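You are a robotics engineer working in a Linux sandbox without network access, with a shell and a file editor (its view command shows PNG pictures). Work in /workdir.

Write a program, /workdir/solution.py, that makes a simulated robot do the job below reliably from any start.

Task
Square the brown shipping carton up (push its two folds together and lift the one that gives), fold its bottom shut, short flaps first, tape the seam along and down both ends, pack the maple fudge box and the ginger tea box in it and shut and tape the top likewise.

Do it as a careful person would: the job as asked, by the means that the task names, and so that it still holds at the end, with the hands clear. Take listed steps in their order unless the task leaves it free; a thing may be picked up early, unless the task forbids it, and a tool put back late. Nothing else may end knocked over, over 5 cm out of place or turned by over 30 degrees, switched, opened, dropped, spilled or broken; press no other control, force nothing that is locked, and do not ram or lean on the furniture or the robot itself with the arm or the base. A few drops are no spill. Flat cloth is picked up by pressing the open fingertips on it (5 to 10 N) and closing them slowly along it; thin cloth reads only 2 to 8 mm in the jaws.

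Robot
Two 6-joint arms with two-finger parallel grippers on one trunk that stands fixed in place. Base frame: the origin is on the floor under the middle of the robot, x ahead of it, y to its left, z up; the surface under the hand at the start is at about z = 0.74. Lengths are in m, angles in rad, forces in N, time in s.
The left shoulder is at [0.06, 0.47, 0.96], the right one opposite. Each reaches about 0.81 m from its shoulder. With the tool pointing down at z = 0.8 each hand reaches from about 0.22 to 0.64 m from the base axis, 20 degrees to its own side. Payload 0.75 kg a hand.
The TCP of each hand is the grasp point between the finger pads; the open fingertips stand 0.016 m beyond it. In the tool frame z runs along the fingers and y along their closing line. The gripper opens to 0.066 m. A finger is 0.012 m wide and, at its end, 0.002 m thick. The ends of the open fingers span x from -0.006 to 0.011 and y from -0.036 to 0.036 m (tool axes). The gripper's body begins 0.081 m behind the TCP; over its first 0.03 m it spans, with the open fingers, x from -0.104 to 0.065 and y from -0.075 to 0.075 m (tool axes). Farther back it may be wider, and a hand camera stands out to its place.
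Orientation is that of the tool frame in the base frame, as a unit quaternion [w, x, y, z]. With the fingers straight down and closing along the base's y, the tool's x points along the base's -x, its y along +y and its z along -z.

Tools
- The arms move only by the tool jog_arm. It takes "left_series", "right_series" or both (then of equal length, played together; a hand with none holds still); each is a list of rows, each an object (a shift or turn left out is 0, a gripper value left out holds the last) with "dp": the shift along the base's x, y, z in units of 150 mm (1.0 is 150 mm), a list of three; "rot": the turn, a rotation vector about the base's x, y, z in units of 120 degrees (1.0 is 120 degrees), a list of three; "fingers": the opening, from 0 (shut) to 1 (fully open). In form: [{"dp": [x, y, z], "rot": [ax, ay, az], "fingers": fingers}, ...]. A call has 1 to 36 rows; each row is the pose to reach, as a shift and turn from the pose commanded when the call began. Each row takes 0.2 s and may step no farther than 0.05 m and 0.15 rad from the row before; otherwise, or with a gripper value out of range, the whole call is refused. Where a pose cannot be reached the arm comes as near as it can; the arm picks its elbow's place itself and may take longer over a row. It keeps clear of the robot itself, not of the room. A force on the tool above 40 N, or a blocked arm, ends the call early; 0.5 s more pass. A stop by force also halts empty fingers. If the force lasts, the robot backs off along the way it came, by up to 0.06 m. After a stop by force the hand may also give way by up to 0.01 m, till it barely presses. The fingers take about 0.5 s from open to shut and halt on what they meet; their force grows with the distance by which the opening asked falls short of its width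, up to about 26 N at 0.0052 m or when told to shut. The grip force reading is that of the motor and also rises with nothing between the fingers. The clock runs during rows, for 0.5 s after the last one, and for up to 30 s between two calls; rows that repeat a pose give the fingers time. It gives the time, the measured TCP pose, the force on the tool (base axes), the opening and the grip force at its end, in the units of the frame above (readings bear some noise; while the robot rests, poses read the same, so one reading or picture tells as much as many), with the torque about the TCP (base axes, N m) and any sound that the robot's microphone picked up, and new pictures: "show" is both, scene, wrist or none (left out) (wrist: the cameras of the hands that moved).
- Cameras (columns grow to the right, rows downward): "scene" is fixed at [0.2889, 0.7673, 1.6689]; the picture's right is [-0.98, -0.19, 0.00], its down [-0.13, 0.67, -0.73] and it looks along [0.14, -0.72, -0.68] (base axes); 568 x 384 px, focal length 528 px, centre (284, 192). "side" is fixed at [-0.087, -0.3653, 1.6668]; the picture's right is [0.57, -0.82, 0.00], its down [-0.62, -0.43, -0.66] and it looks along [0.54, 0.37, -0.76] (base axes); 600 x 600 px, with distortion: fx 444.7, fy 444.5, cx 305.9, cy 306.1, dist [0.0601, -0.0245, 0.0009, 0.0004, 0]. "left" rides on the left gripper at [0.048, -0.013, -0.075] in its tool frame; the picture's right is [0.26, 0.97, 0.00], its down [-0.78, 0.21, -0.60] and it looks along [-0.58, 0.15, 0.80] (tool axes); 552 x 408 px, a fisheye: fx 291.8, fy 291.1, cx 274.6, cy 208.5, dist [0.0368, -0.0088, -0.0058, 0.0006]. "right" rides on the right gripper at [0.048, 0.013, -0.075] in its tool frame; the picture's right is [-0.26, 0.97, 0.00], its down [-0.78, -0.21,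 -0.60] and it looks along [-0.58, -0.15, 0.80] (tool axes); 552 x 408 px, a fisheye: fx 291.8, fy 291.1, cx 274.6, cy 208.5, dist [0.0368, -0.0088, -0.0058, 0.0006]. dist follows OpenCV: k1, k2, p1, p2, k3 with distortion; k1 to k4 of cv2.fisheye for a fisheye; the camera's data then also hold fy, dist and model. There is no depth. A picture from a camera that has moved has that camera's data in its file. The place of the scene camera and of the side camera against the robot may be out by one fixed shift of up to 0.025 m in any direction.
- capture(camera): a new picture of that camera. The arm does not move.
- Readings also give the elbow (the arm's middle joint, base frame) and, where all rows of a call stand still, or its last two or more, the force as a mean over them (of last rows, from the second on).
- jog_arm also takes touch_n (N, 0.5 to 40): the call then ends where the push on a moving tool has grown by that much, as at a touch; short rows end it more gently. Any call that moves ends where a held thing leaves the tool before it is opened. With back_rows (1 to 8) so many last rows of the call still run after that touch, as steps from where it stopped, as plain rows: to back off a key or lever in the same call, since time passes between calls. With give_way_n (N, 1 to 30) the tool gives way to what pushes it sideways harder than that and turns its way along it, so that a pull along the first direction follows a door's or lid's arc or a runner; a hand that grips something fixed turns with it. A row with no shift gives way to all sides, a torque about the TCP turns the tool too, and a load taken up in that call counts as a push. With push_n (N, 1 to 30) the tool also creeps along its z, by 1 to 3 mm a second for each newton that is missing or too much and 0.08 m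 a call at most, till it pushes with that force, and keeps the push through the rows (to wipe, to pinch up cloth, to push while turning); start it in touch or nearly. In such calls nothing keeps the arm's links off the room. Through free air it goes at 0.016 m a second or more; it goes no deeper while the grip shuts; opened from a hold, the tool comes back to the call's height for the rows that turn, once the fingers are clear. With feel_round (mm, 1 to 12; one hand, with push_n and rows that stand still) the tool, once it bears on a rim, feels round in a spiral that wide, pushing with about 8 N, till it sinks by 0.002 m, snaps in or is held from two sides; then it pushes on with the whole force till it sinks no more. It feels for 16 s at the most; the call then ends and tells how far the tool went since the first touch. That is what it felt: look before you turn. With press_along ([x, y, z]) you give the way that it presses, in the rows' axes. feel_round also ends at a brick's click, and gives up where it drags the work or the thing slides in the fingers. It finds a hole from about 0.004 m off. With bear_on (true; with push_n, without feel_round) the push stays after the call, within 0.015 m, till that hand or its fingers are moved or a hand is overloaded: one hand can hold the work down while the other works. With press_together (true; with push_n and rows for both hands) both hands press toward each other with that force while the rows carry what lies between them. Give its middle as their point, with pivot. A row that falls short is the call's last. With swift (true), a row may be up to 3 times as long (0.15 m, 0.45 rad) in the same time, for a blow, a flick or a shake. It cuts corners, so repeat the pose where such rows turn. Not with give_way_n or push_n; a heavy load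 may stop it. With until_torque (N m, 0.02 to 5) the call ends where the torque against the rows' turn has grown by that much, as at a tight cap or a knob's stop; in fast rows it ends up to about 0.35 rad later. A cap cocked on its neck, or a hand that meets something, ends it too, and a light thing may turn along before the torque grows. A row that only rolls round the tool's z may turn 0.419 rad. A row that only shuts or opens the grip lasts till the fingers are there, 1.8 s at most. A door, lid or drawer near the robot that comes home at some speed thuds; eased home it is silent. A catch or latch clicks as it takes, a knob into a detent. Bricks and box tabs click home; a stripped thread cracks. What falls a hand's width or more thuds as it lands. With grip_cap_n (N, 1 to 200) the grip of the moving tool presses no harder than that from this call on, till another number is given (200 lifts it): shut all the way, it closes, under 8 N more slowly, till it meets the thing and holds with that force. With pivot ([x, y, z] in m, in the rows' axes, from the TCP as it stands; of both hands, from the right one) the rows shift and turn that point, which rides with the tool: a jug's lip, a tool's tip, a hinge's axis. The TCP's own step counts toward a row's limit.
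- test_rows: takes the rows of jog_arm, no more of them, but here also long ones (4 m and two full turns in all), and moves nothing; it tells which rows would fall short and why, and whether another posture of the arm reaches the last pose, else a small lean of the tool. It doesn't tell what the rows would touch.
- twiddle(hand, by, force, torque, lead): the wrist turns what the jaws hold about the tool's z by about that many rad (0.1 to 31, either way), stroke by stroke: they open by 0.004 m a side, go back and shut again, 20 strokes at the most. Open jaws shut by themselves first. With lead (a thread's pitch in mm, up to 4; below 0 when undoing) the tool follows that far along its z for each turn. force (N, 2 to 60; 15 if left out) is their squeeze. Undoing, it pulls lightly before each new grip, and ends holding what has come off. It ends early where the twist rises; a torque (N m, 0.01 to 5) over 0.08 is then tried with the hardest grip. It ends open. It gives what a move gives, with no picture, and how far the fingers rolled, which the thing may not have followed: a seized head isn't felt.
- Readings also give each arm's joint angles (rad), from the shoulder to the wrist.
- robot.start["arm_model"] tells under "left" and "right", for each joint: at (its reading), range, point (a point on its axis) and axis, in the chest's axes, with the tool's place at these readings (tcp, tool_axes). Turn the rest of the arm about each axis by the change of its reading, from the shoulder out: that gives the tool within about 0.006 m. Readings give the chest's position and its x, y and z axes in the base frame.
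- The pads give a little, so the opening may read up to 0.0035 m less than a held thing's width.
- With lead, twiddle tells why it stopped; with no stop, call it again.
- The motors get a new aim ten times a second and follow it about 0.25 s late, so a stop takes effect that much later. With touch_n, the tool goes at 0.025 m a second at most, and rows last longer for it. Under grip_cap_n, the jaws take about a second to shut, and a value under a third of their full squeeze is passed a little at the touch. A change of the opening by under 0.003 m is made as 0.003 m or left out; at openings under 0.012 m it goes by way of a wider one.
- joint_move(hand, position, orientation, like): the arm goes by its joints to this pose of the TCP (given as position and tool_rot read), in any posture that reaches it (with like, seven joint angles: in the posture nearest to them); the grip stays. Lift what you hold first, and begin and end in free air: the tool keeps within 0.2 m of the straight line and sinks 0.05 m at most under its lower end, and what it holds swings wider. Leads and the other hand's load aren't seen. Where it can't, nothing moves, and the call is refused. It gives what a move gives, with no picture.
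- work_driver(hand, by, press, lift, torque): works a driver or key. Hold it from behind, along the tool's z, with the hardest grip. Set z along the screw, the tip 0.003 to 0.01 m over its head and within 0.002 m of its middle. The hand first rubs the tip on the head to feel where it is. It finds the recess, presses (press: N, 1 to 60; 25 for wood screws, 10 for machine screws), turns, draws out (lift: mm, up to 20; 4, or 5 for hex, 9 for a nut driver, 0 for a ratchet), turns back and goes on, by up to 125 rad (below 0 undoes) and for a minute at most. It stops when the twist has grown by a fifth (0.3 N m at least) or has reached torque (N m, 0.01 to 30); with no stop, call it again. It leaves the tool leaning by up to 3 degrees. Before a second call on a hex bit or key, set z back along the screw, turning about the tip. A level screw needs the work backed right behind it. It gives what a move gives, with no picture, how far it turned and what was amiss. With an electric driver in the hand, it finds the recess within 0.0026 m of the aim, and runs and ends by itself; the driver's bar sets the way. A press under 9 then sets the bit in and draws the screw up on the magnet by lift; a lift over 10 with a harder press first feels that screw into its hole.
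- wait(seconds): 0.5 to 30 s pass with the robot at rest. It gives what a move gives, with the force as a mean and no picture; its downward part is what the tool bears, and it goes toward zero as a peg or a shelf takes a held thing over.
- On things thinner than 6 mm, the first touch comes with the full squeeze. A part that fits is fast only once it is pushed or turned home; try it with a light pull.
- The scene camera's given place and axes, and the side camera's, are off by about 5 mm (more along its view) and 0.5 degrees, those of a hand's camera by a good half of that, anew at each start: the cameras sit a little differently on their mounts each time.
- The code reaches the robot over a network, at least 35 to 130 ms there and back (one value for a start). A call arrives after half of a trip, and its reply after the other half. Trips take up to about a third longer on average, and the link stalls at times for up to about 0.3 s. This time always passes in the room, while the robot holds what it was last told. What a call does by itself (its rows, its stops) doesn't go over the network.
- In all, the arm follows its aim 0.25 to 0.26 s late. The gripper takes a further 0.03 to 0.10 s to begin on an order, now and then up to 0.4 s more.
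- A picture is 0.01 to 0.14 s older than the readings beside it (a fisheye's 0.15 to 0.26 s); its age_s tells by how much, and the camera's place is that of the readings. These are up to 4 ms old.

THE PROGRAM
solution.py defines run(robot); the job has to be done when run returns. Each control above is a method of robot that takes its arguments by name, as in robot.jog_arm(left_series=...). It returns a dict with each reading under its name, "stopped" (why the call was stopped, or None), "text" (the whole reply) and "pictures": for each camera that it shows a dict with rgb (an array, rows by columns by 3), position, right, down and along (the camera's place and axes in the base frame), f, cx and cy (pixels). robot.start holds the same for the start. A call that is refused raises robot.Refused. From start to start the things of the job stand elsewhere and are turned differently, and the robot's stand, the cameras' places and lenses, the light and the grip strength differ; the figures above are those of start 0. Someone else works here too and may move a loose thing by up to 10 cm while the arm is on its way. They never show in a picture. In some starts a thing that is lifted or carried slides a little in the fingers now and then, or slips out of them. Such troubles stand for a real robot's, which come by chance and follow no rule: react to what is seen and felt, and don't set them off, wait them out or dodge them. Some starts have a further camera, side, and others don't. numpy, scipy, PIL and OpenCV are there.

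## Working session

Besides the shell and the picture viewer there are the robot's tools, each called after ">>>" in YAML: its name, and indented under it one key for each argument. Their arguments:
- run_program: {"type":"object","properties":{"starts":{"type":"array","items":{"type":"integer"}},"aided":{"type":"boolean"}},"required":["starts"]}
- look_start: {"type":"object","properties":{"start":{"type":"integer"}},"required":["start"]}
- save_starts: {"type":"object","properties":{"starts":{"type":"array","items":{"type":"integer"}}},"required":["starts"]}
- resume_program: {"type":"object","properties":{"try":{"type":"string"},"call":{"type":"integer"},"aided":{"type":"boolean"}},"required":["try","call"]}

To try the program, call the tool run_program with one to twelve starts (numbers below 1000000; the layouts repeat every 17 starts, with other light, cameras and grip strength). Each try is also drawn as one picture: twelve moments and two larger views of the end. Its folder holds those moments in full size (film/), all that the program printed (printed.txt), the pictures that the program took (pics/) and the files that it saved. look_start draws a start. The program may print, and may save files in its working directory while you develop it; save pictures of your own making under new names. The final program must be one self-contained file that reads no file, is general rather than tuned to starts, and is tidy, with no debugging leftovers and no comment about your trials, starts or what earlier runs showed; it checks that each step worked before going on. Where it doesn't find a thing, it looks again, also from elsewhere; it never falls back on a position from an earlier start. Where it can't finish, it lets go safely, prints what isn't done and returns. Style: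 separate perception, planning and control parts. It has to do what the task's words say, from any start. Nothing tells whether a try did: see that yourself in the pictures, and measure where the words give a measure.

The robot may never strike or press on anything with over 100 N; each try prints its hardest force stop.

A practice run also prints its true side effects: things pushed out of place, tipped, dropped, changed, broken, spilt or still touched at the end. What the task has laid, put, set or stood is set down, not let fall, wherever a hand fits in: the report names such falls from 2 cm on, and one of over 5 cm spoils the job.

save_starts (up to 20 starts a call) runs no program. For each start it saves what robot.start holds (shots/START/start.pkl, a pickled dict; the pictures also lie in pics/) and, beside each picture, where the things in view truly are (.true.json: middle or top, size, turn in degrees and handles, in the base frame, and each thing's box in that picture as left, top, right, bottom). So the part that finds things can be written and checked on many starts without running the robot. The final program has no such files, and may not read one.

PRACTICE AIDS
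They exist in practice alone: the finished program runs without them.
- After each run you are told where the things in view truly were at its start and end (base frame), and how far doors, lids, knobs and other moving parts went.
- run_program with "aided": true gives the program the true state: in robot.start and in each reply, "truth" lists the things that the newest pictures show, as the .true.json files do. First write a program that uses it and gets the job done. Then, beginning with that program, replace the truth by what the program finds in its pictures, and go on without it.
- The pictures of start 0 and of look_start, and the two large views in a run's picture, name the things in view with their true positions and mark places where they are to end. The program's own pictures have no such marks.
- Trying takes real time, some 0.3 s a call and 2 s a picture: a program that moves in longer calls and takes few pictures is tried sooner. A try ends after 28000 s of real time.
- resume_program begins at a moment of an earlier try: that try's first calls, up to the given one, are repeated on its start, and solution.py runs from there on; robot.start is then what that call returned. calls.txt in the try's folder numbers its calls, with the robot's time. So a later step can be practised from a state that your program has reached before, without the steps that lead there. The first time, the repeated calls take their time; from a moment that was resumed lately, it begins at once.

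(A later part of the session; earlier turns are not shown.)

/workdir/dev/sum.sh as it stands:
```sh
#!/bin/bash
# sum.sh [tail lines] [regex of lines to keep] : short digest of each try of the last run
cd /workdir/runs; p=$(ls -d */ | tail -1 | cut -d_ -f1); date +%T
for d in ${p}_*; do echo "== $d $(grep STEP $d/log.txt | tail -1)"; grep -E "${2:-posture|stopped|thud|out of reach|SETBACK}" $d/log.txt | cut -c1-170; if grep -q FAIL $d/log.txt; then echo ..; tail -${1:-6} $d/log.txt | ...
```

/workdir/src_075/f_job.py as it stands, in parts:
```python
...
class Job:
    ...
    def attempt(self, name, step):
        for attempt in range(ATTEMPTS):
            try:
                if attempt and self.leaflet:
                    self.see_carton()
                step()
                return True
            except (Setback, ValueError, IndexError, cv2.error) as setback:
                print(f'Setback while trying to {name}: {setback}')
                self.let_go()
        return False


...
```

>>> run_program:
  starts: [31,32,33,34,35,36,37,38,39,40,41,42]
  aided: true

```text
start 31: the program ran to its end; ended at 976 s after 524 calls; force stops 0; side effects: none; picture: runs/075_start31/film.png
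truly, at the start (base frame, m): brown shipping carton middle [0.47, -0.025, 0.742], turned -90.0 degrees; maple fudge box middle [0.441, 0.257, 0.78], turned 108.0 degrees; brown shipping carton inside top [0.425, -0.025, 0.818], turned -90.0 degrees; ginger tea box middle [0.552, 0.293, 0.779], turned 108.0 degrees; brown shipping carton front bottom flap middle [0.381, -0.025, 0.742], turned to 0.0 degrees (shut 90.0, open 0.0); brown shipping carton left bottom flap middle [0.385, 0.01, 0.748], turned to 0.0 degrees (shut 90.0, open 0.0); brown shipping carton back bottom flap middle [0.381, -0.175, 0.751], turned to 0.0 degrees (shut 90.0, open 0.0); brown shipping carton left wall middle [0.47, 0.01, 0.748], turned to 2.0 degrees (shut 90.0, open 0.0); brown shipping carton back wall middle [0.47, -0.175, 0.751], turned to 178.0 degrees (shut 90.0, open 0.0); brown shipping carton left top flap middle [0.555, 0.01, 0.748], turned to 0.0 degrees (shut 90.0, open 0.0); brown shipping carton front top flap middle [0.559, -0.025, 0.742], turned to 0.0 degrees (shut 90.0, open 0.0); brown shipping carton back top flap middle [0.559, -0.175, 0.751], turned to 0.0 degrees (shut 90.0, open 0.0); treat tray middle [0.5, 0.276, 0.745], turned 108.0 degrees; red tape gun middle [0.51, -0.42, 0.769], turned 0.0 degrees
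truly, at the end (base frame, m): brown shipping carton middle [0.432, -0.15, 0.792], turned 177.0 degrees; maple fudge box middle [0.433, -0.038, 0.783], turned 177.0 degrees; brown shipping carton inside top [0.437, -0.073, 0.748], turned 177.0 degrees; ginger tea box middle [0.43, -0.107, 0.782], turned 175.0 degrees; red tape gun middle [0.5, -0.42, 0.769], turned 1.0 degrees; treat tray middle [0.505, 0.288, 0.745], turned 109.0 degrees; brown shipping carton front top flap middle [0.435, -0.112, 0.843], turned to 90.2 degrees (shut 90.0, open 0.0); brown shipping carton back wall middle [0.435, 0.004, 0.792], turned to 92.5 degrees (shut 90.0, open 0.0); brown shipping carton back top flap middle [0.433, -0.034, 0.843], turned to 90.3 degrees (shut 90.0, open 0.0); brown shipping carton left top flap middle [0.507, -0.079, 0.839], turned to 90.0 degrees (shut 90.0, open 0.0); brown shipping carton right top flap middle [0.36, -0.067, 0.839], turned to 90.0 degrees (shut 90.0, open 0.0); brown shipping carton front bottom flap middle [0.435, -0.112, 0.742], turned to 90.0 degrees (shut 90.0, open 0.0)
truly, parts that move: brown shipping carton front bottom flap turns from 90 (shut) to 0 (open) degrees: 0 at the start, 0 to 90.3 on the way, 90 at the end; brown shipping carton left bottom flap turns from 90 (shut) to 0 (open) degrees: 0 at the start, 0 to 99.3 on the way, 89.7 at the end; brown shipping carton back bottom flap turns from 90 (shut) to 0 (open) degrees: 0 at the start, -6.3 to 90.3 on the way, 90 at the end; brown shipping carton left wall turns from 90 (shut) to 0 (open) degrees: 2 at the start, 2 to 135 on the way, 87.5 at the end; brown shipping carton back wall turns from 90 (shut) to 0 (open) degrees: 178 at the start, 45 to 178 on the way, 92.5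 at the end; brown shipping carton left top flap turns from 90 (shut) to 0 (open) degrees: 0 at the start, 0 to 91.9 on the way, 90 at the end; brown shipping carton front top flap turns from 90 (shut) to 0 (open) degrees: 0 at the start, -1.4 to 90.3 on the way, 90.2 at the end; brown shipping carton back top flap turns from 90 (shut) to 0 (open) degrees: 0 at the start, -6.4 to 90.3 on the way, 90.3 at the end

start 32: the program ran to its end; ended at 1222 s after 621 calls; force stops 0; side effects: none; picture: runs/075_start32/film.png
truly, at the start (base frame, m): brown shipping carton middle [0.356, -0.097, 0.742], turned -87.0 degrees; maple fudge box middle [0.416, 0.182, 0.78], turned 87.0 degrees; brown shipping carton inside top [0.311, -0.099, 0.818], turned -87.0 degrees; ginger tea box middle [0.533, 0.176, 0.779], turned 87.0 degrees; treat tray middle [0.478, 0.179, 0.745], turned 87.0 degrees; brown shipping carton left wall middle [0.354, -0.061, 0.748], turned to 2.0 degrees (shut 90.0, open 0.0); brown shipping carton left bottom flap middle [0.269, -0.066, 0.748], turned to 0.0 degrees (shut 90.0, open 0.0); brown shipping carton front bottom flap middle [0.267, -0.101, 0.742], turned to 0.0 degrees (shut 90.0, open 0.0); brown shipping carton back wall middle [0.363, -0.246, 0.751], turned to 178.0 degrees (shut 90.0, open 0.0); brown shipping carton left top flap middle [0.439, -0.057, 0.748], turned to 0.0 degrees (shut 90.0, open 0.0); brown shipping carton front top flap middle [0.444, -0.092, 0.742], turned to 0.0 degrees (shut 90.0, open 0.0); brown shipping carton back bottom flap middle [0.274, -0.251, 0.751], turned to 0.0 degrees (shut 90.0, open 0.0); brown shipping carton back top flap middle [0.452, -0.242, 0.751], turned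 to 0.0 degrees (shut 90.0, open 0.0); brown shipping carton right wall middle [0.364, -0.282, 0.744], turned to 2.0 degrees (shut 90.0, open 0.0); brown shipping carton right bottom flap middle [0.28, -0.285, 0.744], turned to -0.0 degrees (shut 90.0, open 0.0); brown shipping carton right top flap middle [0.449, -0.277, 0.744], turned to -0.0 degrees (shut 90.0, open 0.0)
truly, at the end (base frame, m): brown shipping carton middle [0.43, -0.146, 0.792], turned 174.0 degrees; maple fudge box middle [0.435, -0.032, 0.783], turned 176.0 degrees; brown shipping carton inside top [0.438, -0.07, 0.748], turned 174.0 degrees; ginger tea box middle [0.431, -0.098, 0.782], turned 173.0 degrees; treat tray middle [0.485, 0.188, 0.745], turned 88.0 degrees; brown shipping carton back top flap middle [0.435, -0.031, 0.843], turned to 90.3 degrees (shut 90.0, open 0.0); red tape gun middle [0.435, -0.559, 0.769], turned 2.0 degrees; brown shipping carton back wall middle [0.439, 0.007, 0.792], turned to 92.4 degrees (shut 90.0, open 0.0); brown shipping carton right top flap middle [0.362, -0.061, 0.839], turned to 90.0 degrees (shut 90.0, open 0.0); brown shipping carton left top flap middle [0.508, -0.078, 0.839], turned to 90.0 degrees (shut 90.0, open 0.0); brown shipping carton front top flap middle [0.434, -0.108, 0.843], turned to 90.2 degrees (shut 90.0, open 0.0); brown shipping carton right wall middle [0.323, -0.059, 0.792], turned to 87.6 degrees (shut 90.0, open 0.0); brown shipping carton back bottom flap middle [0.435, -0.031, 0.742], turned to 90.0 degrees (shut 90.0, open 0.0); brown shipping carton left wall middle [0.546, -0.08, 0.792], turned to 87.6 degrees (shut 90.0, open 0.0); brown shipping carton left bottom flap middle [0.508, -0.078, 0.745], turned to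 89.7 degrees (shut 90.0, open 0.0); brown shipping carton front bottom flap middle [0.434, -0.108, 0.742], turned to 90.0 degrees (shut 90.0, open 0.0)
truly, parts that move: brown shipping carton left wall turns from 90 (shut) to 0 (open) degrees: 2 at the start, 2 to 135 on the way, 87.6 at the end; brown shipping carton left bottom flap turns from 90 (shut) to 0 (open) degrees: 0 at the start, 0 to 99.8 on the way, 89.7 at the end; brown shipping carton front bottom flap turns from 90 (shut) to 0 (open) degrees: 0 at the start, 0 to 90.3 on the way, 90 at the end; brown shipping carton back wall turns from 90 (shut) to 0 (open) degrees: 178 at the start, 45 to 178 on the way, 92.4 at the end; brown shipping carton left top flap turns from 90 (shut) to 0 (open) degrees: 0 at the start, 0 to 92.7 on the way, 90 at the end; brown shipping carton front top flap turns from 90 (shut) to 0 (open) degrees: 0 at the start, -1 to 90.3 on the way, 90.2 at the end; brown shipping carton back bottom flap turns from 90 (shut) to 0 (open) degrees: 0 at the start, -4.6 to 90.3 on the way, 90 at the end; brown shipping carton back top flap turns from 90 (shut) to 0 (open) degrees: 0 at the start, -5.7 to 90.3 on the way, 90.3 at the end

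start 33: the program ran to its end; ended at 994 s after 534 calls; force stops 0; side effects: none; picture: runs/075_start33/film.png
truly, at the start (base frame, m): brown shipping carton middle [0.444, -0.032, 0.742], turned -85.0 degrees; maple fudge box middle [0.521, 0.216, 0.78], turned 174.0 degrees; brown shipping carton inside top [0.399, -0.036, 0.818], turned -85.0 degrees; ginger tea box middle [0.533, 0.332, 0.779], turned 174.0 degrees; brown shipping carton front bottom flap middle [0.355, -0.04, 0.742], turned to 0.0 degrees (shut 90.0, open 0.0); brown shipping carton left bottom flap middle [0.356, -0.005, 0.748], turned to 0.0 degrees (shut 90.0, open 0.0); brown shipping carton back bottom flap middle [0.368, -0.19, 0.751], turned to 0.0 degrees (shut 90.0, open 0.0); brown shipping carton left wall middle [0.441, 0.003, 0.748], turned to 2.0 degrees (shut 90.0, open 0.0); brown shipping carton back wall middle [0.457, -0.182, 0.751], turned to 178.0 degrees (shut 90.0, open 0.0); brown shipping carton left top flap middle [0.525, 0.01, 0.748], turned to 0.0 degrees (shut 90.0, open 0.0); brown shipping carton front top flap middle [0.532, -0.025, 0.742], turned to 0.0 degrees (shut 90.0, open 0.0); treat tray middle [0.527, 0.277, 0.745], turned 174.0 degrees; brown shipping carton back top flap middle [0.545, -0.174, 0.751], turned to 0.0 degrees (shut 90.0, open 0.0)
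truly, at the end (base frame, m): brown shipping carton middle [0.438, -0.149, 0.792], turned 176.0 degrees; maple fudge box middle [0.438, -0.036, 0.783], turned 177.0 degrees; brown shipping carton inside top [0.443, -0.073, 0.748], turned 176.0 degrees; ginger tea box middle [0.438, -0.101, 0.782], turned 175.0 degrees; red tape gun middle [0.459, -0.441, 0.769], turned -1.0 degrees; treat tray middle [0.529, 0.288, 0.745], turned 175.0 degrees; brown shipping carton back wall middle [0.443, 0.004, 0.792], turned to 92.1 degrees (shut 90.0, open 0.0); brown shipping carton back top flap middle [0.44, -0.034, 0.843], turned to 90.3 degrees (shut 90.0, open 0.0); brown shipping carton front top flap middle [0.44, -0.111, 0.843], turned to 90.2 degrees (shut 90.0, open 0.0); brown shipping carton right top flap middle [0.367, -0.066, 0.839], turned to 90.0 degrees (shut 90.0, open 0.0); brown shipping carton left top flap middle [0.514, -0.079, 0.839], turned to 90.0 degrees (shut 90.0, open 0.0)
truly, parts that move: brown shipping carton front bottom flap turns from 90 (shut) to 0 (open) degrees: 0 at the start, 0 to 90.3 on the way, 90 at the end; brown shipping carton left bottom flap turns from 90 (shut) to 0 (open) degrees: 0 at the start, 0 to 102.2 on the way, 89.7 at the end; brown shipping carton back bottom flap turns from 90 (shut) to 0 (open) degrees: 0 at the start, -6 to 90.3 on the way, 90 at the end; brown shipping carton left wall turns from 90 (shut) to 0 (open) degrees: 2 at the start, 2 to 135 on the way, 87.9 at the end; brown shipping carton back wall turns from 90 (shut) to 0 (open) degrees: 178 at the start, 45 to 178 on the way, 92.1 at the end; brown shipping carton left top flap turns from 90 (shut) to 0 (open) degrees: 0 at the start, 0 to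 90.3 on the way, 90 at the end; brown shipping carton front top flap turns from 90 (shut) to 0 (open) degrees: 0 at the start, -1.6 to 90.3 on the way, 90.2 at the end; brown shipping carton back top flap turns from 90 (shut) to 0 (open) degrees: 0 at the start, -1 to 90.3 on the way, 90.3 at the end

start 34: the program ran to its end; ended at 1150 s after 626 calls; force stops 0; side effects: none; picture: runs/075_start34/film.png
truly, at the start (base frame, m): maple fudge box middle [0.574, 0.091, 0.78], turned -149.0 degrees; brown shipping carton inside top [0.458, -0.235, 0.818], turned -74.0 degrees; ginger tea box middle [0.514, 0.192, 0.779], turned -149.0 degrees; brown shipping carton back bottom flap middle [0.457, -0.391, 0.751], turned to 0.0 degrees (shut 90.0, open 0.0); brown shipping carton back wall middle [0.542, -0.367, 0.751], turned to 178.0 degrees (shut 90.0, open 0.0); brown shipping carton front bottom flap middle [0.416, -0.247, 0.742], turned to 0.0 degrees (shut 90.0, open 0.0); brown shipping carton left bottom flap middle [0.41, -0.212, 0.748], turned to 0.0 degrees (shut 90.0, open 0.0); red tape gun middle [0.493, -0.568, 0.769], turned -5.0 degrees; brown shipping carton back top flap middle [0.628, -0.343, 0.751], turned to 0.0 degrees (shut 90.0, open 0.0); brown shipping carton left wall middle [0.492, -0.189, 0.748], turned to 2.0 degrees (shut 90.0, open 0.0); brown shipping carton front top flap middle [0.587, -0.199, 0.742], turned to 0.0 degrees (shut 90.0, open 0.0); brown shipping carton left top flap middle [0.574, -0.166, 0.748], turned to 0.0 degrees (shut 90.0, open 0.0); carton leaflet middle [0.822, -0.291, 0.873], turned -100.0 degrees
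truly, at the end (base frame, m): brown shipping carton middle [0.423, -0.219, 0.792], turned 176.0 degrees; maple fudge box middle [0.432, -0.109, 0.783], turned 177.0 degrees; brown shipping carton inside top [0.429, -0.142, 0.748], turned 176.0 degrees; ginger tea box middle [0.424, -0.174, 0.782], turned 177.0 degrees; red tape gun middle [0.474, -0.564, 0.769], turned -4.0 degrees; treat tray middle [0.55, 0.161, 0.745], turned -149.0 degrees; brown shipping carton back top flap middle [0.431, -0.104, 0.843], turned to 90.3 degrees (shut 90.0, open 0.0); brown shipping carton back wall middle [0.434, -0.066, 0.792], turned to 90.3 degrees (shut 90.0, open 0.0); brown shipping carton left top flap middle [0.502, -0.148, 0.839], turned to 90.0 degrees (shut 90.0, open 0.0); brown shipping carton right top flap middle [0.355, -0.137, 0.839], turned to 90.0 degrees (shut 90.0, open 0.0); brown shipping carton back bottom flap middle [0.431, -0.104, 0.742], turned to 90.0 degrees (shut 90.0, open 0.0); brown shipping carton front top flap middle [0.426, -0.181, 0.843], turned to 90.2 degrees (shut 90.0, open 0.0); brown shipping carton left wall middle [0.54, -0.15, 0.792], turned to 89.7 degrees (shut 90.0, open 0.0); brown shipping carton right wall middle [0.317, -0.134, 0.792], turned to 89.7 degrees (shut 90.0, open 0.0)
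truly, parts that move: brown shipping carton back bottom flap turns from 90 (shut) to 0 (open) degrees: 0 at the start, -4.9 to 90.3 on the way, 90 at the end; brown shipping carton back wall turns from 90 (shut) to 0 (open) degrees: 178 at the start, 45 to 178 on the way, 90.3 at the end; brown shipping carton front bottom flap turns from 90 (shut) to 0 (open) degrees: 0 at the start, 0 to 90.3 on the way, 90 at the end; brown shipping carton left bottom flap turns from 90 (shut) to 0 (open) degrees: 0 at the start, 0 to 101.4 on the way, 89.7 at the end; brown shipping carton back top flap turns from 90 (shut) to 0 (open) degrees: 0 at the start, -4.2 to 90.3 on the way, 90.3 at the end; brown shipping carton left wall turns from 90 (shut) to 0 (open) degrees: 2 at the start, 2 to 135 on the way, 89.7 at the end; brown shipping carton front top flap turns from 90 (shut) to 0 (open) degrees: 0 at the start, -1.1 to 90.3 on the way, 90.2 at the end; brown shipping carton left top flap turns from 90 (shut) to 0 (open) degrees: 0 at the start, 0 to 93.9 on the way, 90 at the end

start 35: the program ran to its end; ended at 1162 s after 621 calls; force stops 0; side effects: none; picture: runs/075_start35/film.png
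truly, at the start (base frame, m): brown shipping carton middle [0.511, -0.21, 0.742], turned -94.0 degrees; maple fudge box middle [0.469, 0.084, 0.78], turned 132.0 degrees; brown shipping carton inside top [0.466, -0.206, 0.818], turned -94.0 degrees; ginger tea box middle [0.556, 0.162, 0.779], turned 132.0 degrees; brown shipping carton left bottom flap middle [0.429, -0.168, 0.748], turned to 0.0 degrees (shut 90.0, open 0.0); brown shipping carton front bottom flap middle [0.422, -0.203, 0.742], turned to 0.0 degrees (shut 90.0, open 0.0); brown shipping carton left wall middle [0.514, -0.175, 0.748], turned to 2.0 degrees (shut 90.0, open 0.0); brown shipping carton back bottom flap middle [0.411, -0.352, 0.751], turned to 0.0 degrees (shut 90.0, open 0.0); brown shipping carton back wall middle [0.499, -0.359, 0.751], turned to 178.0 degrees (shut 90.0, open 0.0); brown shipping carton left top flap middle [0.598, -0.181, 0.748], turned to 0.0 degrees (shut 90.0, open 0.0); brown shipping carton front top flap middle [0.599, -0.217, 0.742], turned to 0.0 degrees (shut 90.0, open 0.0); brown shipping carton back top flap middle [0.588, -0.366, 0.751], turned to 0.0 degrees (shut 90.0, open 0.0); treat tray middle [0.515, 0.125, 0.745], turned 132.0 degrees
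truly, at the end (base frame, m): brown shipping carton middle [0.415, -0.236, 0.792], turned 173.0 degrees; maple fudge box middle [0.422, -0.121, 0.783], turned 176.0 degrees; brown shipping carton inside top [0.424, -0.16, 0.748], turned 173.0 degrees; ginger tea box middle [0.418, -0.189, 0.782], turned 171.0 degrees; red tape gun middle [0.481, -0.611, 0.769], turned 1.0 degrees; treat tray middle [0.526, 0.145, 0.745], turned 132.0 degrees; brown shipping carton back top flap middle [0.423, -0.121, 0.843], turned to 90.3 degrees (shut 90.0, open 0.0); brown shipping carton back wall middle [0.428, -0.083, 0.792], turned to 92.3 degrees (shut 90.0, open 0.0); brown shipping carton right top flap middle [0.349, -0.149, 0.839], turned to 90.0 degrees (shut 90.0, open 0.0); brown shipping carton left top flap middle [0.495, -0.17, 0.839], turned to 90.0 degrees (shut 90.0, open 0.0); brown shipping carton back bottom flap middle [0.423, -0.121, 0.742], turned to 90.0 degrees (shut 90.0, open 0.0); brown shipping carton front top flap middle [0.42, -0.198, 0.843], turned to 90.2 degrees (shut 90.0, open 0.0); brown shipping carton right wall middle [0.311, -0.146, 0.792], turned to 87.7 degrees (shut 90.0, open 0.0)
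truly, parts that move: brown shipping carton left bottom flap turns from 90 (shut) to 0 (open) degrees: 0 at the start, 0 to 103.2 on the way, 89.7 at the end; brown shipping carton front bottom flap turns from 90 (shut) to 0 (open) degrees: 0 at the start, -0.1 to 90.3 on the way, 90 at the end; brown shipping carton left wall turns from 90 (shut) to 0 (open) degrees: 2 at the start, 2 to 135 on the way, 87.7 at the end; brown shipping carton back bottom flap turns from 90 (shut) to 0 (open) degrees: 0 at the start, -5.7 to 90.3 on the way, 90 at the end; brown shipping carton back wall turns from 90 (shut) to 0 (open) degrees: 178 at the start, 45 to 178 on the way, 92.3 at the end; brown shipping carton left top flap turns from 90 (shut) to 0 (open) degrees: 0 at the start, 0 to 94.5 on the way, 90 at the end; brown shipping carton front top flap turns from 90 (shut) to 0 (open) degrees: 0 at the start, -1.1 to 90.3 on the way, 90.2 at the end; brown shipping carton back top flap turns from 90 (shut) to 0 (open) degrees: 0 at the start, -1.8 to 90.3 on the way, 90.3 at the end

start 36: the program ran to its end; ended at 1009 s after 541 calls; force stops 0; side effects: none; picture: runs/075_start36/film.png
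truly, at the start (base frame, m): maple fudge box middle [0.453, 0.144, 0.78], turned 0.0 degrees; brown shipping carton inside top [0.484, -0.189, 0.818], turned -91.0 degrees; ginger tea box middle [0.453, 0.027, 0.779], turned 0.0 degrees; brown shipping carton front bottom flap middle [0.439, -0.189, 0.742], turned to 0.0 degrees (shut 90.0, open 0.0); brown shipping carton back bottom flap middle [0.437, -0.338, 0.751], turned to 0.0 degrees (shut 90.0, open 0.0); brown shipping carton left bottom flap middle [0.444, -0.154, 0.748], turned to 0.0 degrees (shut 90.0, open 0.0); brown shipping carton right bottom flap middle [0.44, -0.374, 0.744], turned to -0.0 degrees (shut 90.0, open 0.0); brown shipping carton back wall middle [0.526, -0.34, 0.751], turned to 178.0 degrees (shut 90.0, open 0.0); brown shipping carton left wall middle [0.529, -0.155, 0.748], turned to 2.0 degrees (shut 90.0, open 0.0); brown shipping carton right wall middle [0.525, -0.375, 0.744], turned to 2.0 degrees (shut 90.0, open 0.0); brown shipping carton left top flap middle [0.614, -0.156, 0.748], turned to 0.0 degrees (shut 90.0, open 0.0); brown shipping carton front top flap middle [0.617, -0.191, 0.742], turned to 0.0 degrees (shut 90.0, open 0.0); brown shipping carton back top flap middle [0.615, -0.341, 0.751], turned to 0.0 degrees (shut 90.0, open 0.0)
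truly, at the end (base frame, m): brown shipping carton middle [0.425, -0.251, 0.792], turned 174.0 degrees; maple fudge box middle [0.427, -0.137, 0.783], turned -5.0 degrees; brown shipping carton inside top [0.433, -0.175, 0.748], turned 174.0 degrees; ginger tea box middle [0.429, -0.203, 0.782], turned -8.0 degrees; red tape gun middle [0.473, -0.539, 0.769], turned -5.0 degrees; treat tray middle [0.468, 0.099, 0.745], turned 2.0 degrees; brown shipping carton back top flap middle [0.431, -0.136, 0.843], turned to 90.3 degrees (shut 90.0, open 0.0); brown shipping carton back wall middle [0.436, -0.098, 0.792], turned to 92.5 degrees (shut 90.0, open 0.0); brown shipping carton right top flap middle [0.357, -0.165, 0.839], turned to 90.0 degrees (shut 90.0, open 0.0); brown shipping carton front top flap middle [0.429, -0.213, 0.843], turned to 90.2 degrees (shut 90.0, open 0.0); brown shipping carton left top flap middle [0.503, -0.184, 0.839], turned to 90.0 degrees (shut 90.0, open 0.0); brown shipping carton right wall middle [0.319, -0.162, 0.792], turned to 87.5 degrees (shut 90.0, open 0.0); brown shipping carton back bottom flap middle [0.431, -0.136, 0.742], turned to 90.0 degrees (shut 90.0, open 0.0); brown shipping carton right bottom flap middle [0.357, -0.165, 0.745], turned to 89.7 degrees (shut 90.0, open 0.0); brown shipping carton left wall middle [0.541, -0.187, 0.792], turned to 87.5 degrees (shut 90.0, open 0.0)
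truly, parts that move: brown shipping carton front bottom flap turns from 90 (shut) to 0 (open) degrees: 0 at the start, 0 to 90.3 on the way, 90 at the end; brown shipping carton back bottom flap turns from 90 (shut) to 0 (open) degrees: 0 at the start, -4.9 to 90.3 on the way, 90 at the end; brown shipping carton left bottom flap turns from 90 (shut) to 0 (open) degrees: 0 at the start, 0 to 101.5 on the way, 89.7 at the end; brown shipping carton right bottom flap turns from 90 (shut) to 0 (open) degrees: -0 at the start, -0 to 102.2 on the way, 89.7 at the end; brown shipping carton back wall turns from 90 (shut) to 0 (open) degrees: 178 at the start, 45 to 178 on the way, 92.5 at the end; brown shipping carton left wall turns from 90 (shut) to 0 (open) degrees: 2 at the start, 2 to 135 on the way, 87.5 at the end; brown shipping carton right wall turns from 90 (shut) to 0 (open) degrees: 2 at the start, 2 to 135 on the way, 87.5 at the end; brown shipping carton left top flap turns from 90 (shut) to 0 (open) degrees: 0 at the start, 0 to 93.8 on the way, 90 at the end

start 37: the program ran to its end; ended at 1034 s after 568 calls; force stops 0; side effects: none; picture: runs/075_start37/film.png
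truly, at the start (base frame, m): brown shipping carton middle [0.32, -0.175, 0.742], turned -90.0 degrees; maple fudge box middle [0.318, 0.099, 0.78], turned 122.0 degrees; brown shipping carton inside top [0.275, -0.175, 0.818], turned -90.0 degrees; ginger tea box middle [0.418, 0.161, 0.779], turned 122.0 degrees; brown shipping carton back top flap middle [0.409, -0.325, 0.751], turned to 0.0 degrees (shut 90.0, open 0.0); brown shipping carton back wall middle [0.32, -0.325, 0.751], turned to 178.0 degrees (shut 90.0, open 0.0); brown shipping carton right top flap middle [0.405, -0.36, 0.744], turned to -0.0 degrees (shut 90.0, open 0.0); brown shipping carton front top flap middle [0.409, -0.175, 0.742], turned to 0.0 degrees (shut 90.0, open 0.0); brown shipping carton right wall middle [0.32, -0.36, 0.744], turned to 2.0 degrees (shut 90.0, open 0.0); brown shipping carton left top flap middle [0.405, -0.14, 0.748], turned to 0.0 degrees (shut 90.0, open 0.0); brown shipping carton left wall middle [0.32, -0.14, 0.748], turned to 2.0 degrees (shut 90.0, open 0.0); brown shipping carton back bottom flap middle [0.231, -0.325, 0.751], turned to 0.0 degrees (shut 90.0, open 0.0); treat tray middle [0.371, 0.132, 0.745], turned 122.0 degrees; brown shipping carton right bottom flap middle [0.235, -0.36, 0.744], turned to -0.0 degrees (shut 90.0, open 0.0); brown shipping carton front bottom flap middle [0.231, -0.175, 0.742], turned to 0.0 degrees (shut 90.0, open 0.0); carton leaflet middle [0.66, -0.25, 0.873], turned -90.0 degrees
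truly, at the end (base frame, m): brown shipping carton middle [0.414, -0.224, 0.792], turned 175.0 degrees; maple fudge box middle [0.419, -0.118, 0.783], turned 175.0 degrees; brown shipping carton inside top [0.421, -0.147, 0.748], turned 175.0 degrees; ginger tea box middle [0.414, -0.183, 0.782], turned 174.0 degrees; red tape gun middle [0.353, -0.563, 0.769], turned 2.0 degrees; treat tray middle [0.374, 0.144, 0.745], turned 122.0 degrees; brown shipping carton back top flap middle [0.418, -0.108, 0.843], turned to 90.3 degrees (shut 90.0, open 0.0); brown shipping carton back wall middle [0.421, -0.07, 0.792], turned to 92.5 degrees (shut 90.0, open 0.0); brown shipping carton right top flap middle [0.344, -0.139, 0.839], turned to 90.0 degrees (shut 90.0, open 0.0); brown shipping carton right wall middle [0.306, -0.137, 0.792], turned to 87.5 degrees (shut 90.0, open 0.0); brown shipping carton left top flap middle [0.491, -0.155, 0.839], turned to 90.0 degrees (shut 90.0, open 0.0); brown shipping carton front top flap middle [0.417, -0.186, 0.843], turned to 90.2 degrees (shut 90.0, open 0.0); brown shipping carton back bottom flap middle [0.418, -0.108, 0.742], turned to 90.0 degrees (shut 90.0, open 0.0)
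truly, parts that move: brown shipping carton back top flap turns from 90 (shut) to 0 (open) degrees: 0 at the start, -4.5 to 90.3 on the way, 90.3 at the end; brown shipping carton back wall turns from 90 (shut) to 0 (open) degrees: 178 at the start, 45 to 178 on the way, 92.5 at the end; brown shipping carton right top flap turns from 90 (shut) to 0 (open) degrees: -0 at the start, -0 to 99.7 on the way, 90 at the end; brown shipping carton front top flap turns from 90 (shut) to 0 (open) degrees: 0 at the start, -0.4 to 90.3 on the way, 90.2 at the end; brown shipping carton right wall turns from 90 (shut) to 0 (open) degrees: 2 at the start, 2 to 135 on the way, 87.5 at the end; brown shipping carton left top flap turns from 90 (shut) to 0 (open) degrees: 0 at the start, 0 to 93.9 on the way, 90 at the end; brown shipping carton left wall turns from 90 (shut) to 0 (open) degrees: 2 at the start, 2 to 135 on the way, 87.5 at the end; brown shipping carton back bottom flap turns from 90 (shut) to 0 (open) degrees: 0 at the start, -4.9 to 90.3 on the way, 90 at the end

start 38: the program ran to its end; ended at 970 s after 527 calls; force stops 0; side effects: none; picture: runs/075_start38/film.png
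truly, at the start (base frame, m): brown shipping carton middle [0.447, -0.125, 0.742], turned -91.0 degrees; maple fudge box middle [0.535, 0.16, 0.78], turned -136.0 degrees; brown shipping carton inside top [0.403, -0.124, 0.818], turned -91.0 degrees; ginger tea box middle [0.454, 0.244, 0.779], turned -136.0 degrees; brown shipping carton left bottom flap middle [0.363, -0.088, 0.748], turned to 0.0 degrees (shut 90.0, open 0.0); brown shipping carton front bottom flap middle [0.359, -0.123, 0.742], turned to 0.0 degrees (shut 90.0, open 0.0); brown shipping carton left wall middle [0.448, -0.09, 0.748], turned to 2.0 degrees (shut 90.0, open 0.0); brown shipping carton back bottom flap middle [0.355, -0.273, 0.751], turned to 0.0 degrees (shut 90.0, open 0.0); brown shipping carton back wall middle [0.444, -0.275, 0.751], turned to 178.0 degrees (shut 90.0, open 0.0); brown shipping carton left top flap middle [0.533, -0.092, 0.748], turned to 0.0 degrees (shut 90.0, open 0.0); brown shipping carton front top flap middle [0.536, -0.128, 0.742], turned to 0.0 degrees (shut 90.0, open 0.0); brown shipping carton back top flap middle [0.532, -0.277, 0.751], turned to 0.0 degrees (shut 90.0, open 0.0)
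truly, at the end (base frame, m): brown shipping carton middle [0.434, -0.15, 0.792], turned 175.0 degrees; maple fudge box middle [0.436, -0.039, 0.783], turned 176.0 degrees; brown shipping carton inside top [0.441, -0.073, 0.748], turned 175.0 degrees; ginger tea box middle [0.434, -0.102, 0.782], turned 174.0 degrees; red tape gun middle [0.448, -0.549, 0.769], turned -10.0 degrees; treat tray middle [0.496, 0.217, 0.745], turned -136.0 degrees; brown shipping carton back top flap middle [0.439, -0.034, 0.843], turned to 90.3 degrees (shut 90.0, open 0.0); brown shipping carton back wall middle [0.443, 0.004, 0.792], turned to 92.2 degrees (shut 90.0, open 0.0); brown shipping carton right top flap middle [0.365, -0.065, 0.839], turned to 90.0 degrees (shut 90.0, open 0.0); brown shipping carton left top flap middle [0.512, -0.081, 0.839], turned to 90.0 degrees (shut 90.0, open 0.0); brown shipping carton front top flap middle [0.438, -0.111, 0.843], turned to 90.2 degrees (shut 90.0, open 0.0); brown shipping carton right wall middle [0.327, -0.063, 0.792], turned to 87.8 degrees (shut 90.0, open 0.0); brown shipping carton back bottom flap middle [0.439, -0.034, 0.742], turned to 90.0 degrees (shut 90.0, open 0.0); brown shipping carton left wall middle [0.55, -0.083, 0.792], turned to 87.8 degrees (shut 90.0, open 0.0)
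truly, parts that move: brown shipping carton left bottom flap turns from 90 (shut) to 0 (open) degrees: 0 at the start, 0 to 102.3 on the way, 89.7 at the end; brown shipping carton front bottom flap turns from 90 (shut) to 0 (open) degrees: 0 at the start, 0 to 90.3 on the way, 90 at the end; brown shipping carton left wall turns from 90 (shut) to 0 (open) degrees: 2 at the start, 2 to 135 on the way, 87.8 at the end; brown shipping carton back bottom flap turns from 90 (shut) to 0 (open) degrees: 0 at the start, -5.2 to 90.3 on the way, 90 at the end; brown shipping carton back wall turns from 90 (shut) to 0 (open) degrees: 178 at the start, 45 to 178 on the way, 92.2 at the end; brown shipping carton left top flap turns from 90 (shut) to 0 (open) degrees: 0 at the start, 0 to 94.8 on the way, 90 at the end; brown shipping carton front top flap turns from 90 (shut) to 0 (open) degrees: 0 at the start, -1.4 to 90.3 on the way, 90.2 at the end; brown shipping carton back top flap turns from 90 (shut) to 0 (open) degrees: 0 at the start, -5.1 to 90.3 on the way, 90.3 at the end

start 39: the program ran to its end; ended at 1078 s after 574 calls; force stops 0; side effects: none; picture: runs/075_start39/film.png
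truly, at the start (base frame, m): maple fudge box middle [0.526, 0.177, 0.78], turned 64.0 degrees; brown shipping carton inside top [0.431, -0.164, 0.818], turned -69.0 degrees; ginger tea box middle [0.631, 0.126, 0.779], turned 64.0 degrees; brown shipping carton left bottom flap middle [0.38, -0.145, 0.748], turned to 0.0 degrees (shut 90.0, open 0.0); brown shipping carton front bottom flap middle [0.39, -0.18, 0.742], turned to 0.0 degrees (shut 90.0, open 0.0); brown shipping carton left wall middle [0.46, -0.115, 0.748], turned to 2.0 degrees (shut 90.0, open 0.0); brown shipping carton back bottom flap middle [0.444, -0.319, 0.751], turned to 0.0 degrees (shut 90.0, open 0.0); brown shipping carton left top flap middle [0.539, -0.084, 0.748], turned to 0.0 degrees (shut 90.0, open 0.0)
truly, at the end (base frame, m): brown shipping carton middle [0.422, -0.197, 0.792], turned 174.0 degrees; maple fudge box middle [0.431, -0.084, 0.783], turned 176.0 degrees; brown shipping carton inside top [0.43, -0.121, 0.748], turned 174.0 degrees; ginger tea box middle [0.424, -0.147, 0.782], turned 174.0 degrees; red tape gun middle [0.5, -0.542, 0.769], turned -24.0 degrees; treat tray middle [0.589, 0.163, 0.745], turned 67.0 degrees; brown shipping carton back top flap middle [0.428, -0.082, 0.843], turned to 90.3 degrees (shut 90.0, open 0.0); brown shipping carton back wall middle [0.432, -0.044, 0.792], turned to 92.5 degrees (shut 90.0, open 0.0); brown shipping carton left top flap middle [0.5, -0.13, 0.839], turned to 90.0 degrees (shut 90.0, open 0.0); brown shipping carton right top flap middle [0.354, -0.111, 0.839], turned to 90.0 degrees (shut 90.0, open 0.0); brown shipping carton back bottom flap middle [0.428, -0.082, 0.742], turned to 90.0 degrees (shut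 90.0, open 0.0); brown shipping carton front top flap middle [0.426, -0.159, 0.843], turned to 90.2 degrees (shut 90.0, open 0.0); brown shipping carton left wall middle [0.538, -0.132, 0.792], turned to 87.5 degrees (shut 90.0, open 0.0); brown shipping carton right wall middle [0.316, -0.108, 0.792], turned to 87.5 degrees (shut 90.0, open 0.0)
truly, parts that move: brown shipping carton left bottom flap turns from 90 (shut) to 0 (open) degrees: 0 at the start, 0 to 103.8 on the way, 89.7 at the end; brown shipping carton front bottom flap turns from 90 (shut) to 0 (open) degrees: 0 at the start, -0.1 to 90.3 on the way, 90 at the end; brown shipping carton left wall turns from 90 (shut) to 0 (open) degrees: 2 at the start, 2 to 135 on the way, 87.5 at the end; brown shipping carton back bottom flap turns from 90 (shut) to 0 (open) degrees: 0 at the start, -5.4 to 90.3 on the way, 90 at the end; brown shipping carton left top flap turns from 90 (shut) to 0 (open) degrees: 0 at the start, 0 to 95.2 on the way, 90 at the end; brown shipping carton back wall turns from 90 (shut) to 0 (open) degrees: 178 at the start, 45 to 178 on the way, 92.5 at the end; brown shipping carton right bottom flap turns from 90 (shut) to 0 (open) degrees: -0 at the start, -0 to 103.4 on the way, 89.7 at the end; brown shipping carton front top flap turns from 90 (shut) to 0 (open) degrees: 0 at the start, -1.5 to 90.3 on the way, 90.2 at the end

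start 40: the program ran to its end; ended at 1047 s after 555 calls; force stops 3, the hardest at 53 N; side effects: none; picture: runs/075_start40/film.png
truly, at the start (base frame, m): brown shipping carton middle [0.309, -0.077, 0.742], turned -67.0 degrees; maple fudge box middle [0.327, 0.27, 0.78], turned 8.0 degrees; brown shipping carton inside top [0.268, -0.094, 0.818], turned -67.0 degrees; ginger tea box middle [0.343, 0.154, 0.779], turned 8.0 degrees; brown shipping carton left wall middle [0.295, -0.045, 0.748], turned to 2.0 degrees (shut 90.0, open 0.0); brown shipping carton back wall middle [0.367, -0.215, 0.751], turned to 178.0 degrees (shut 90.0, open 0.0); brown shipping carton front top flap middle [0.39, -0.042, 0.742], turned to 0.0 degrees (shut 90.0, open 0.0); brown shipping carton left top flap middle [0.373, -0.011, 0.748], turned to 0.0 degrees (shut 90.0, open 0.0); brown shipping carton front bottom flap middle [0.227, -0.112, 0.742], turned to 0.0 degrees (shut 90.0, open 0.0); brown shipping carton left bottom flap middle [0.217, -0.078, 0.748], turned to 0.0 degrees (shut 90.0, open 0.0); brown shipping carton back top flap middle [0.449, -0.18, 0.751], turned to 0.0 degrees (shut 90.0, open 0.0); brown shipping carton back bottom flap middle [0.286, -0.25, 0.751], turned to 0.0 degrees (shut 90.0, open 0.0); treat tray middle [0.336, 0.208, 0.745], turned 8.0 degrees; carton leaflet middle [0.681, -0.116, 0.873], turned -100.0 degrees; red tape gun middle [0.337, -0.449, 0.769], turned -1.0 degrees
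truly, at the end (base frame, m): brown shipping carton middle [0.412, -0.156, 0.792], turned 173.0 degrees; maple fudge box middle [0.422, -0.047, 0.783], turned -4.0 degrees; brown shipping carton inside top [0.421, -0.08, 0.748], turned 173.0 degrees; ginger tea box middle [0.412, -0.112, 0.782], turned -7.0 degrees; red tape gun middle [0.329, -0.448, 0.769], turned -1.0 degrees; treat tray middle [0.351, 0.21, 0.745], turned 10.0 degrees; brown shipping carton back top flap middle [0.419, -0.041, 0.843], turned to 90.3 degrees (shut 90.0, open 0.0); brown shipping carton back wall middle [0.424, -0.003, 0.792], turned to 92.2 degrees (shut 90.0, open 0.0); brown shipping carton right top flap middle [0.345, -0.07, 0.839], turned to 90.0 degrees (shut 90.0, open 0.0); brown shipping carton right wall middle [0.307, -0.067, 0.792], turned to 87.8 degrees (shut 90.0, open 0.0); brown shipping carton front top flap middle [0.416, -0.118, 0.843], turned to 90.2 degrees (shut 90.0, open 0.0); brown shipping carton back bottom flap middle [0.419, -0.041, 0.742], turned to 90.0 degrees (shut 90.0, open 0.0); brown shipping carton left top flap middle [0.491, -0.089, 0.839], turned to 90.0 degrees (shut 90.0, open 0.0)
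truly, parts that move: brown shipping carton left wall turns from 90 (shut) to 0 (open) degrees: 2 at the start, 2 to 135 on the way, 87.8 at the end; brown shipping carton back wall turns from 90 (shut) to 0 (open) degrees: 178 at the start, 45 to 178 on the way, 92.2 at the end; brown shipping carton front top flap turns from 90 (shut) to 0 (open) degrees: 0 at the start, -1.3 to 90.3 on the way, 90.2 at the end; brown shipping carton left top flap turns from 90 (shut) to 0 (open) degrees: 0 at the start, 0 to 90.7 on the way, 90 at the end; brown shipping carton front bottom flap turns from 90 (shut) to 0 (open) degrees: 0 at the start, -0.3 to 90.3 on the way, 90 at the end; brown shipping carton left bottom flap turns from 90 (shut) to 0 (open) degrees: 0 at the start, 0 to 101.7 on the way, 89.7 at the end; brown shipping carton back top flap turns from 90 (shut) to 0 (open) degrees: 0 at the start, -2.5 to 90.3 on the way, 90.3 at the end; brown shipping carton back bottom flap turns from 90 (shut) to 0 (open) degrees: 0 at the start, -6 to 90.3 on the way, 90 at the end

start 41: the program ran to its end; ended at 1066 s after 567 calls; force stops 0; side effects: none; picture: runs/075_start41/film.png
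truly, at the start (base frame, m): brown shipping carton middle [0.427, -0.189, 0.742], turned -78.0 degrees; maple fudge box middle [0.53, 0.206, 0.78], turned -15.0 degrees; brown shipping carton inside top [0.383, -0.198, 0.818], turned -78.0 degrees; ginger tea box middle [0.5, 0.092, 0.779], turned -15.0 degrees; brown shipping carton left bottom flap middle [0.336, -0.171, 0.748], turned to 0.0 degrees (shut 90.0, open 0.0); brown shipping carton front bottom flap middle [0.34, -0.207, 0.742], turned to 0.0 degrees (shut 90.0, open 0.0); brown shipping carton left wall middle [0.42, -0.154, 0.748], turned to 2.0 degrees (shut 90.0, open 0.0); treat tray middle [0.514, 0.146, 0.745], turned -15.0 degrees; brown shipping carton back bottom flap middle [0.37, -0.353, 0.751], turned to 0.0 degrees (shut 90.0, open 0.0); brown shipping carton left top flap middle [0.503, -0.137, 0.748], turned to 0.0 degrees (shut 90.0, open 0.0); brown shipping carton back wall middle [0.457, -0.335, 0.751], turned to 178.0 degrees (shut 90.0, open 0.0); brown shipping carton front top flap middle [0.514, -0.171, 0.742], turned to 0.0 degrees (shut 90.0, open 0.0); brown shipping carton back top flap middle [0.544, -0.317, 0.751], turned to 0.0 degrees (shut 90.0, open 0.0)
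truly, at the end (base frame, m): brown shipping carton middle [0.425, -0.208, 0.792], turned 174.0 degrees; maple fudge box middle [0.433, -0.094, 0.783], turned -4.0 degrees; brown shipping carton inside top [0.434, -0.132, 0.748], turned 174.0 degrees; ginger tea box middle [0.43, -0.159, 0.782], turned -6.0 degrees; red tape gun middle [0.474, -0.596, 0.769], turned -4.0 degrees; treat tray middle [0.518, 0.162, 0.745], turned -13.0 degrees; brown shipping carton back top flap middle [0.434, -0.093, 0.843], turned to 90.3 degrees (shut 90.0, open 0.0); brown shipping carton back wall middle [0.438, -0.055, 0.792], turned to 91.7 degrees (shut 90.0, open 0.0); brown shipping carton right top flap middle [0.359, -0.122, 0.839], turned to 90.0 degrees (shut 90.0, open 0.0); brown shipping carton left top flap middle [0.505, -0.14, 0.839], turned to 90.0 degrees (shut 90.0, open 0.0); brown shipping carton front top flap middle [0.43, -0.17, 0.843], turned to 90.2 degrees (shut 90.0, open 0.0); brown shipping carton back bottom flap middle [0.434, -0.093, 0.742], turned to 90.0 degrees (shut 90.0, open 0.0); brown shipping carton right wall middle [0.321, -0.119, 0.792], turned to 88.3 degrees (shut 90.0, open 0.0); brown shipping carton left wall middle [0.543, -0.143, 0.792], turned to 88.3 degrees (shut 90.0, open 0.0)
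truly, parts that move: brown shipping carton left bottom flap turns from 90 (shut) to 0 (open) degrees: 0 at the start, 0 to 104.8 on the way, 89.7 at the end; brown shipping carton front bottom flap turns from 90 (shut) to 0 (open) degrees: 0 at the start, -0.4 to 90.3 on the way, 90 at the end; brown shipping carton left wall turns from 90 (shut) to 0 (open) degrees: 2 at the start, 2 to 135 on the way, 88.3 at the end; brown shipping carton back bottom flap turns from 90 (shut) to 0 (open) degrees: 0 at the start, -3.5 to 90.3 on the way, 90 at the end; brown shipping carton left top flap turns from 90 (shut) to 0 (open) degrees: 0 at the start, 0 to 92.1 on the way, 90 at the end; brown shipping carton back wall turns from 90 (shut) to 0 (open) degrees: 178 at the start, 45 to 178 on the way, 91.7 at the end; brown shipping carton front top flap turns from 90 (shut) to 0 (open) degrees: 0 at the start, -1 to 90.3 on the way, 90.2 at the end; brown shipping carton back top flap turns from 90 (shut) to 0 (open) degrees: 0 at the start, -4.6 to 90.3 on the way, 90.3 at the end

start 42: the program ran to its end; ended at 1015 s after 541 calls; force stops 1, the hardest at 40 N; side effects: none; picture: runs/075_start42/film.png
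truly, at the start (base frame, m): brown shipping carton middle [0.409, -0.134, 0.742], turned -66.0 degrees; maple fudge box middle [0.636, 0.154, 0.78], turned -109.0 degrees; brown shipping carton inside top [0.369, -0.153, 0.818], turned -66.0 degrees; ginger tea box middle [0.525, 0.192, 0.779], turned -109.0 degrees; brown shipping carton left bottom flap middle [0.317, -0.137, 0.748], turned to 0.0 degrees (shut 90.0, open 0.0); brown shipping carton front bottom flap middle [0.328, -0.171, 0.742], turned to 0.0 degrees (shut 90.0, open 0.0); brown shipping carton left wall middle [0.395, -0.102, 0.748], turned to 2.0 degrees (shut 90.0, open 0.0); brown shipping carton back bottom flap middle [0.391, -0.307, 0.751], turned to 0.0 degrees (shut 90.0, open 0.0); brown shipping carton left top flap middle [0.472, -0.067, 0.748], turned to 0.0 degrees (shut 90.0, open 0.0); brown shipping carton back wall middle [0.471, -0.27, 0.751], turned to 178.0 degrees (shut 90.0, open 0.0); brown shipping carton front top flap middle [0.49, -0.097, 0.742], turned to 0.0 degrees (shut 90.0, open 0.0); brown shipping carton right bottom flap middle [0.409, -0.338, 0.744], turned to -0.0 degrees (shut 90.0, open 0.0); brown shipping carton right wall middle [0.486, -0.303, 0.744], turned to 2.0 degrees (shut 90.0, open 0.0); brown shipping carton back top flap middle [0.552, -0.234, 0.751], turned to 0.0 degrees (shut 90.0, open 0.0); brown shipping carton right top flap middle [0.563, -0.267, 0.744], turned to -0.0 degrees (shut 90.0, open 0.0)
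truly, at the end (base frame, m): brown shipping carton middle [0.428, -0.153, 0.792], turned 175.0 degrees; maple fudge box middle [0.435, -0.04, 0.783], turned -4.0 degrees; brown shipping carton inside top [0.435, -0.077, 0.748], turned 175.0 degrees; ginger tea box middle [0.427, -0.107, 0.782], turned -6.0 degrees; red tape gun middle [0.424, -0.524, 0.769], turned -1.0 degrees; treat tray middle [0.58, 0.188, 0.745], turned -107.0 degrees; brown shipping carton back top flap middle [0.433, -0.038, 0.843], turned to 90.3 degrees (shut 90.0, open 0.0); brown shipping carton back wall middle [0.436, 0.0, 0.792], turned to 92.3 degrees (shut 90.0, open 0.0); brown shipping carton left top flap middle [0.506, -0.084, 0.839], turned to 90.0 degrees (shut 90.0, open 0.0); brown shipping carton right top flap middle [0.359, -0.069, 0.839], turned to 90.0 degrees (shut 90.0, open 0.0); brown shipping carton front top flap middle [0.432, -0.115, 0.843], turned to 90.2 degrees (shut 90.0, open 0.0); brown shipping carton back bottom flap middle [0.433, -0.038, 0.742], turned to 90.0 degrees (shut 90.0, open 0.0); brown shipping carton left wall middle [0.544, -0.086, 0.792], turned to 87.7 degrees (shut 90.0, open 0.0); brown shipping carton right wall middle [0.321, -0.066, 0.792], turned to 87.7 degrees (shut 90.0, open 0.0); brown shipping carton left bottom flap middle [0.506, -0.084, 0.745], turned to 89.7 degrees (shut 90.0, open 0.0); brown shipping carton right bottom flap middle [0.359, -0.069, 0.745], turned to 89.7 degrees (shut 90.0, open 0.0)
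truly, parts that move: brown shipping carton left bottom flap turns from 90 (shut) to 0 (open) degrees: 0 at the start, 0 to 102 on the way, 89.7 at the end; brown shipping carton front bottom flap turns from 90 (shut) to 0 (open) degrees: 0 at the start, 0 to 90.3 on the way, 90 at the end; brown shipping carton left wall turns from 90 (shut) to 0 (open) degrees: 2 at the start, 2 to 135 on the way, 87.7 at the end; brown shipping carton back bottom flap turns from 90 (shut) to 0 (open) degrees: 0 at the start, -5.1 to 90.3 on the way, 90 at the end; brown shipping carton left top flap turns from 90 (shut) to 0 (open) degrees: 0 at the start, 0 to 92.5 on the way, 90 at the end; brown shipping carton back wall turns from 90 (shut) to 0 (open) degrees: 178 at the start, 45 to 178 on the way, 92.3 at the end; brown shipping carton front top flap turns from 90 (shut) to 0 (open) degrees: 0 at the start, -1.3 to 90.3 on the way, 90.2 at the end; brown shipping carton right bottom flap turns from 90 (shut) to 0 (open) degrees: -0 at the start, -0 to 100.9 on the way, 89.7 at the end
```

```bash
cd /workdir; dev/sum.sh 4 "thud|SETBACK|out of reach|posture|cover|tail .* 0\." | sed 's/Setback while trying to//' | cut -c1-190
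```

```text
09:38:09
== 075_start31 STEP 13 put the tape gun back call 520 t 969 cpu 105
== 075_start32 STEP 13 put the tape gun back call 523 t 945 cpu 93
    ! 485 heard: thud | stopped in row 14 (right hand): the held thing left the tool; the commanded pose is now the measured one
SETBACK 485  tape the top: a move ended early (stopped in row 14 (right hand): the held thing left the tool; the commanded pose is now the measured
== 075_start33 STEP 13 put the tape gun back call 530 t 986 cpu 105
== 075_start34 STEP 13 put the tape gun back call 623 t 1148 cpu 116
SETBACK 255  tape the bottom: the tape does not sound right (far_ease: [])
== 075_start35 STEP 13 put the tape gun back call 618 t 1159 cpu 111
    ! 390 heard: thud | stopped in row 9 (left hand): the held thing left the tool; the commanded pose is now the measured one
SETBACK 390  pack the maple fudge box: a move ended early (stopped in row 9 (left hand): the held thing left the tool; the commanded pose is now th
== 075_start36 STEP 13 put the tape gun back call 538 t 1007 cpu 106
== 075_start37 STEP 13 put the tape gun back call 565 t 1031 cpu 103
SETBACK 367  pack the ginger tea box: a move ended early (stopped in row 6 (left hand): the held thing left the tool; the commanded pose is now the
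== 075_start38 STEP 13 put the tape gun back call 523 t 963 cpu 92
== 075_start39 STEP 13 put the tape gun back call 571 t 1076 cpu 107
== 075_start40 STEP 13 put the tape gun back call 551 t 1040 cpu 113
SETBACK 268  tape the bottom: a move ended early (stopped in row 7 (right hand): the force on the tool passed its limit at 50 N (the readings are f
    ! 277 right hand out of reach, approached as far as the arm can: row 7 (row 7: the arm would meet the robot's body; short by 0.009 m and 0.052 rad) | stopped in row 7
== 075_start41 STEP 13 put the tape gun back call 562 t 1062 cpu 103
== 075_start42 STEP 13 put the tape gun back call 538 t 1012 cpu 95
SETBACK 510  put the tray back: a move ended early (stopped in row 6 (left hand): the force on the tool passed its limit at 40 N (the readings are 
```

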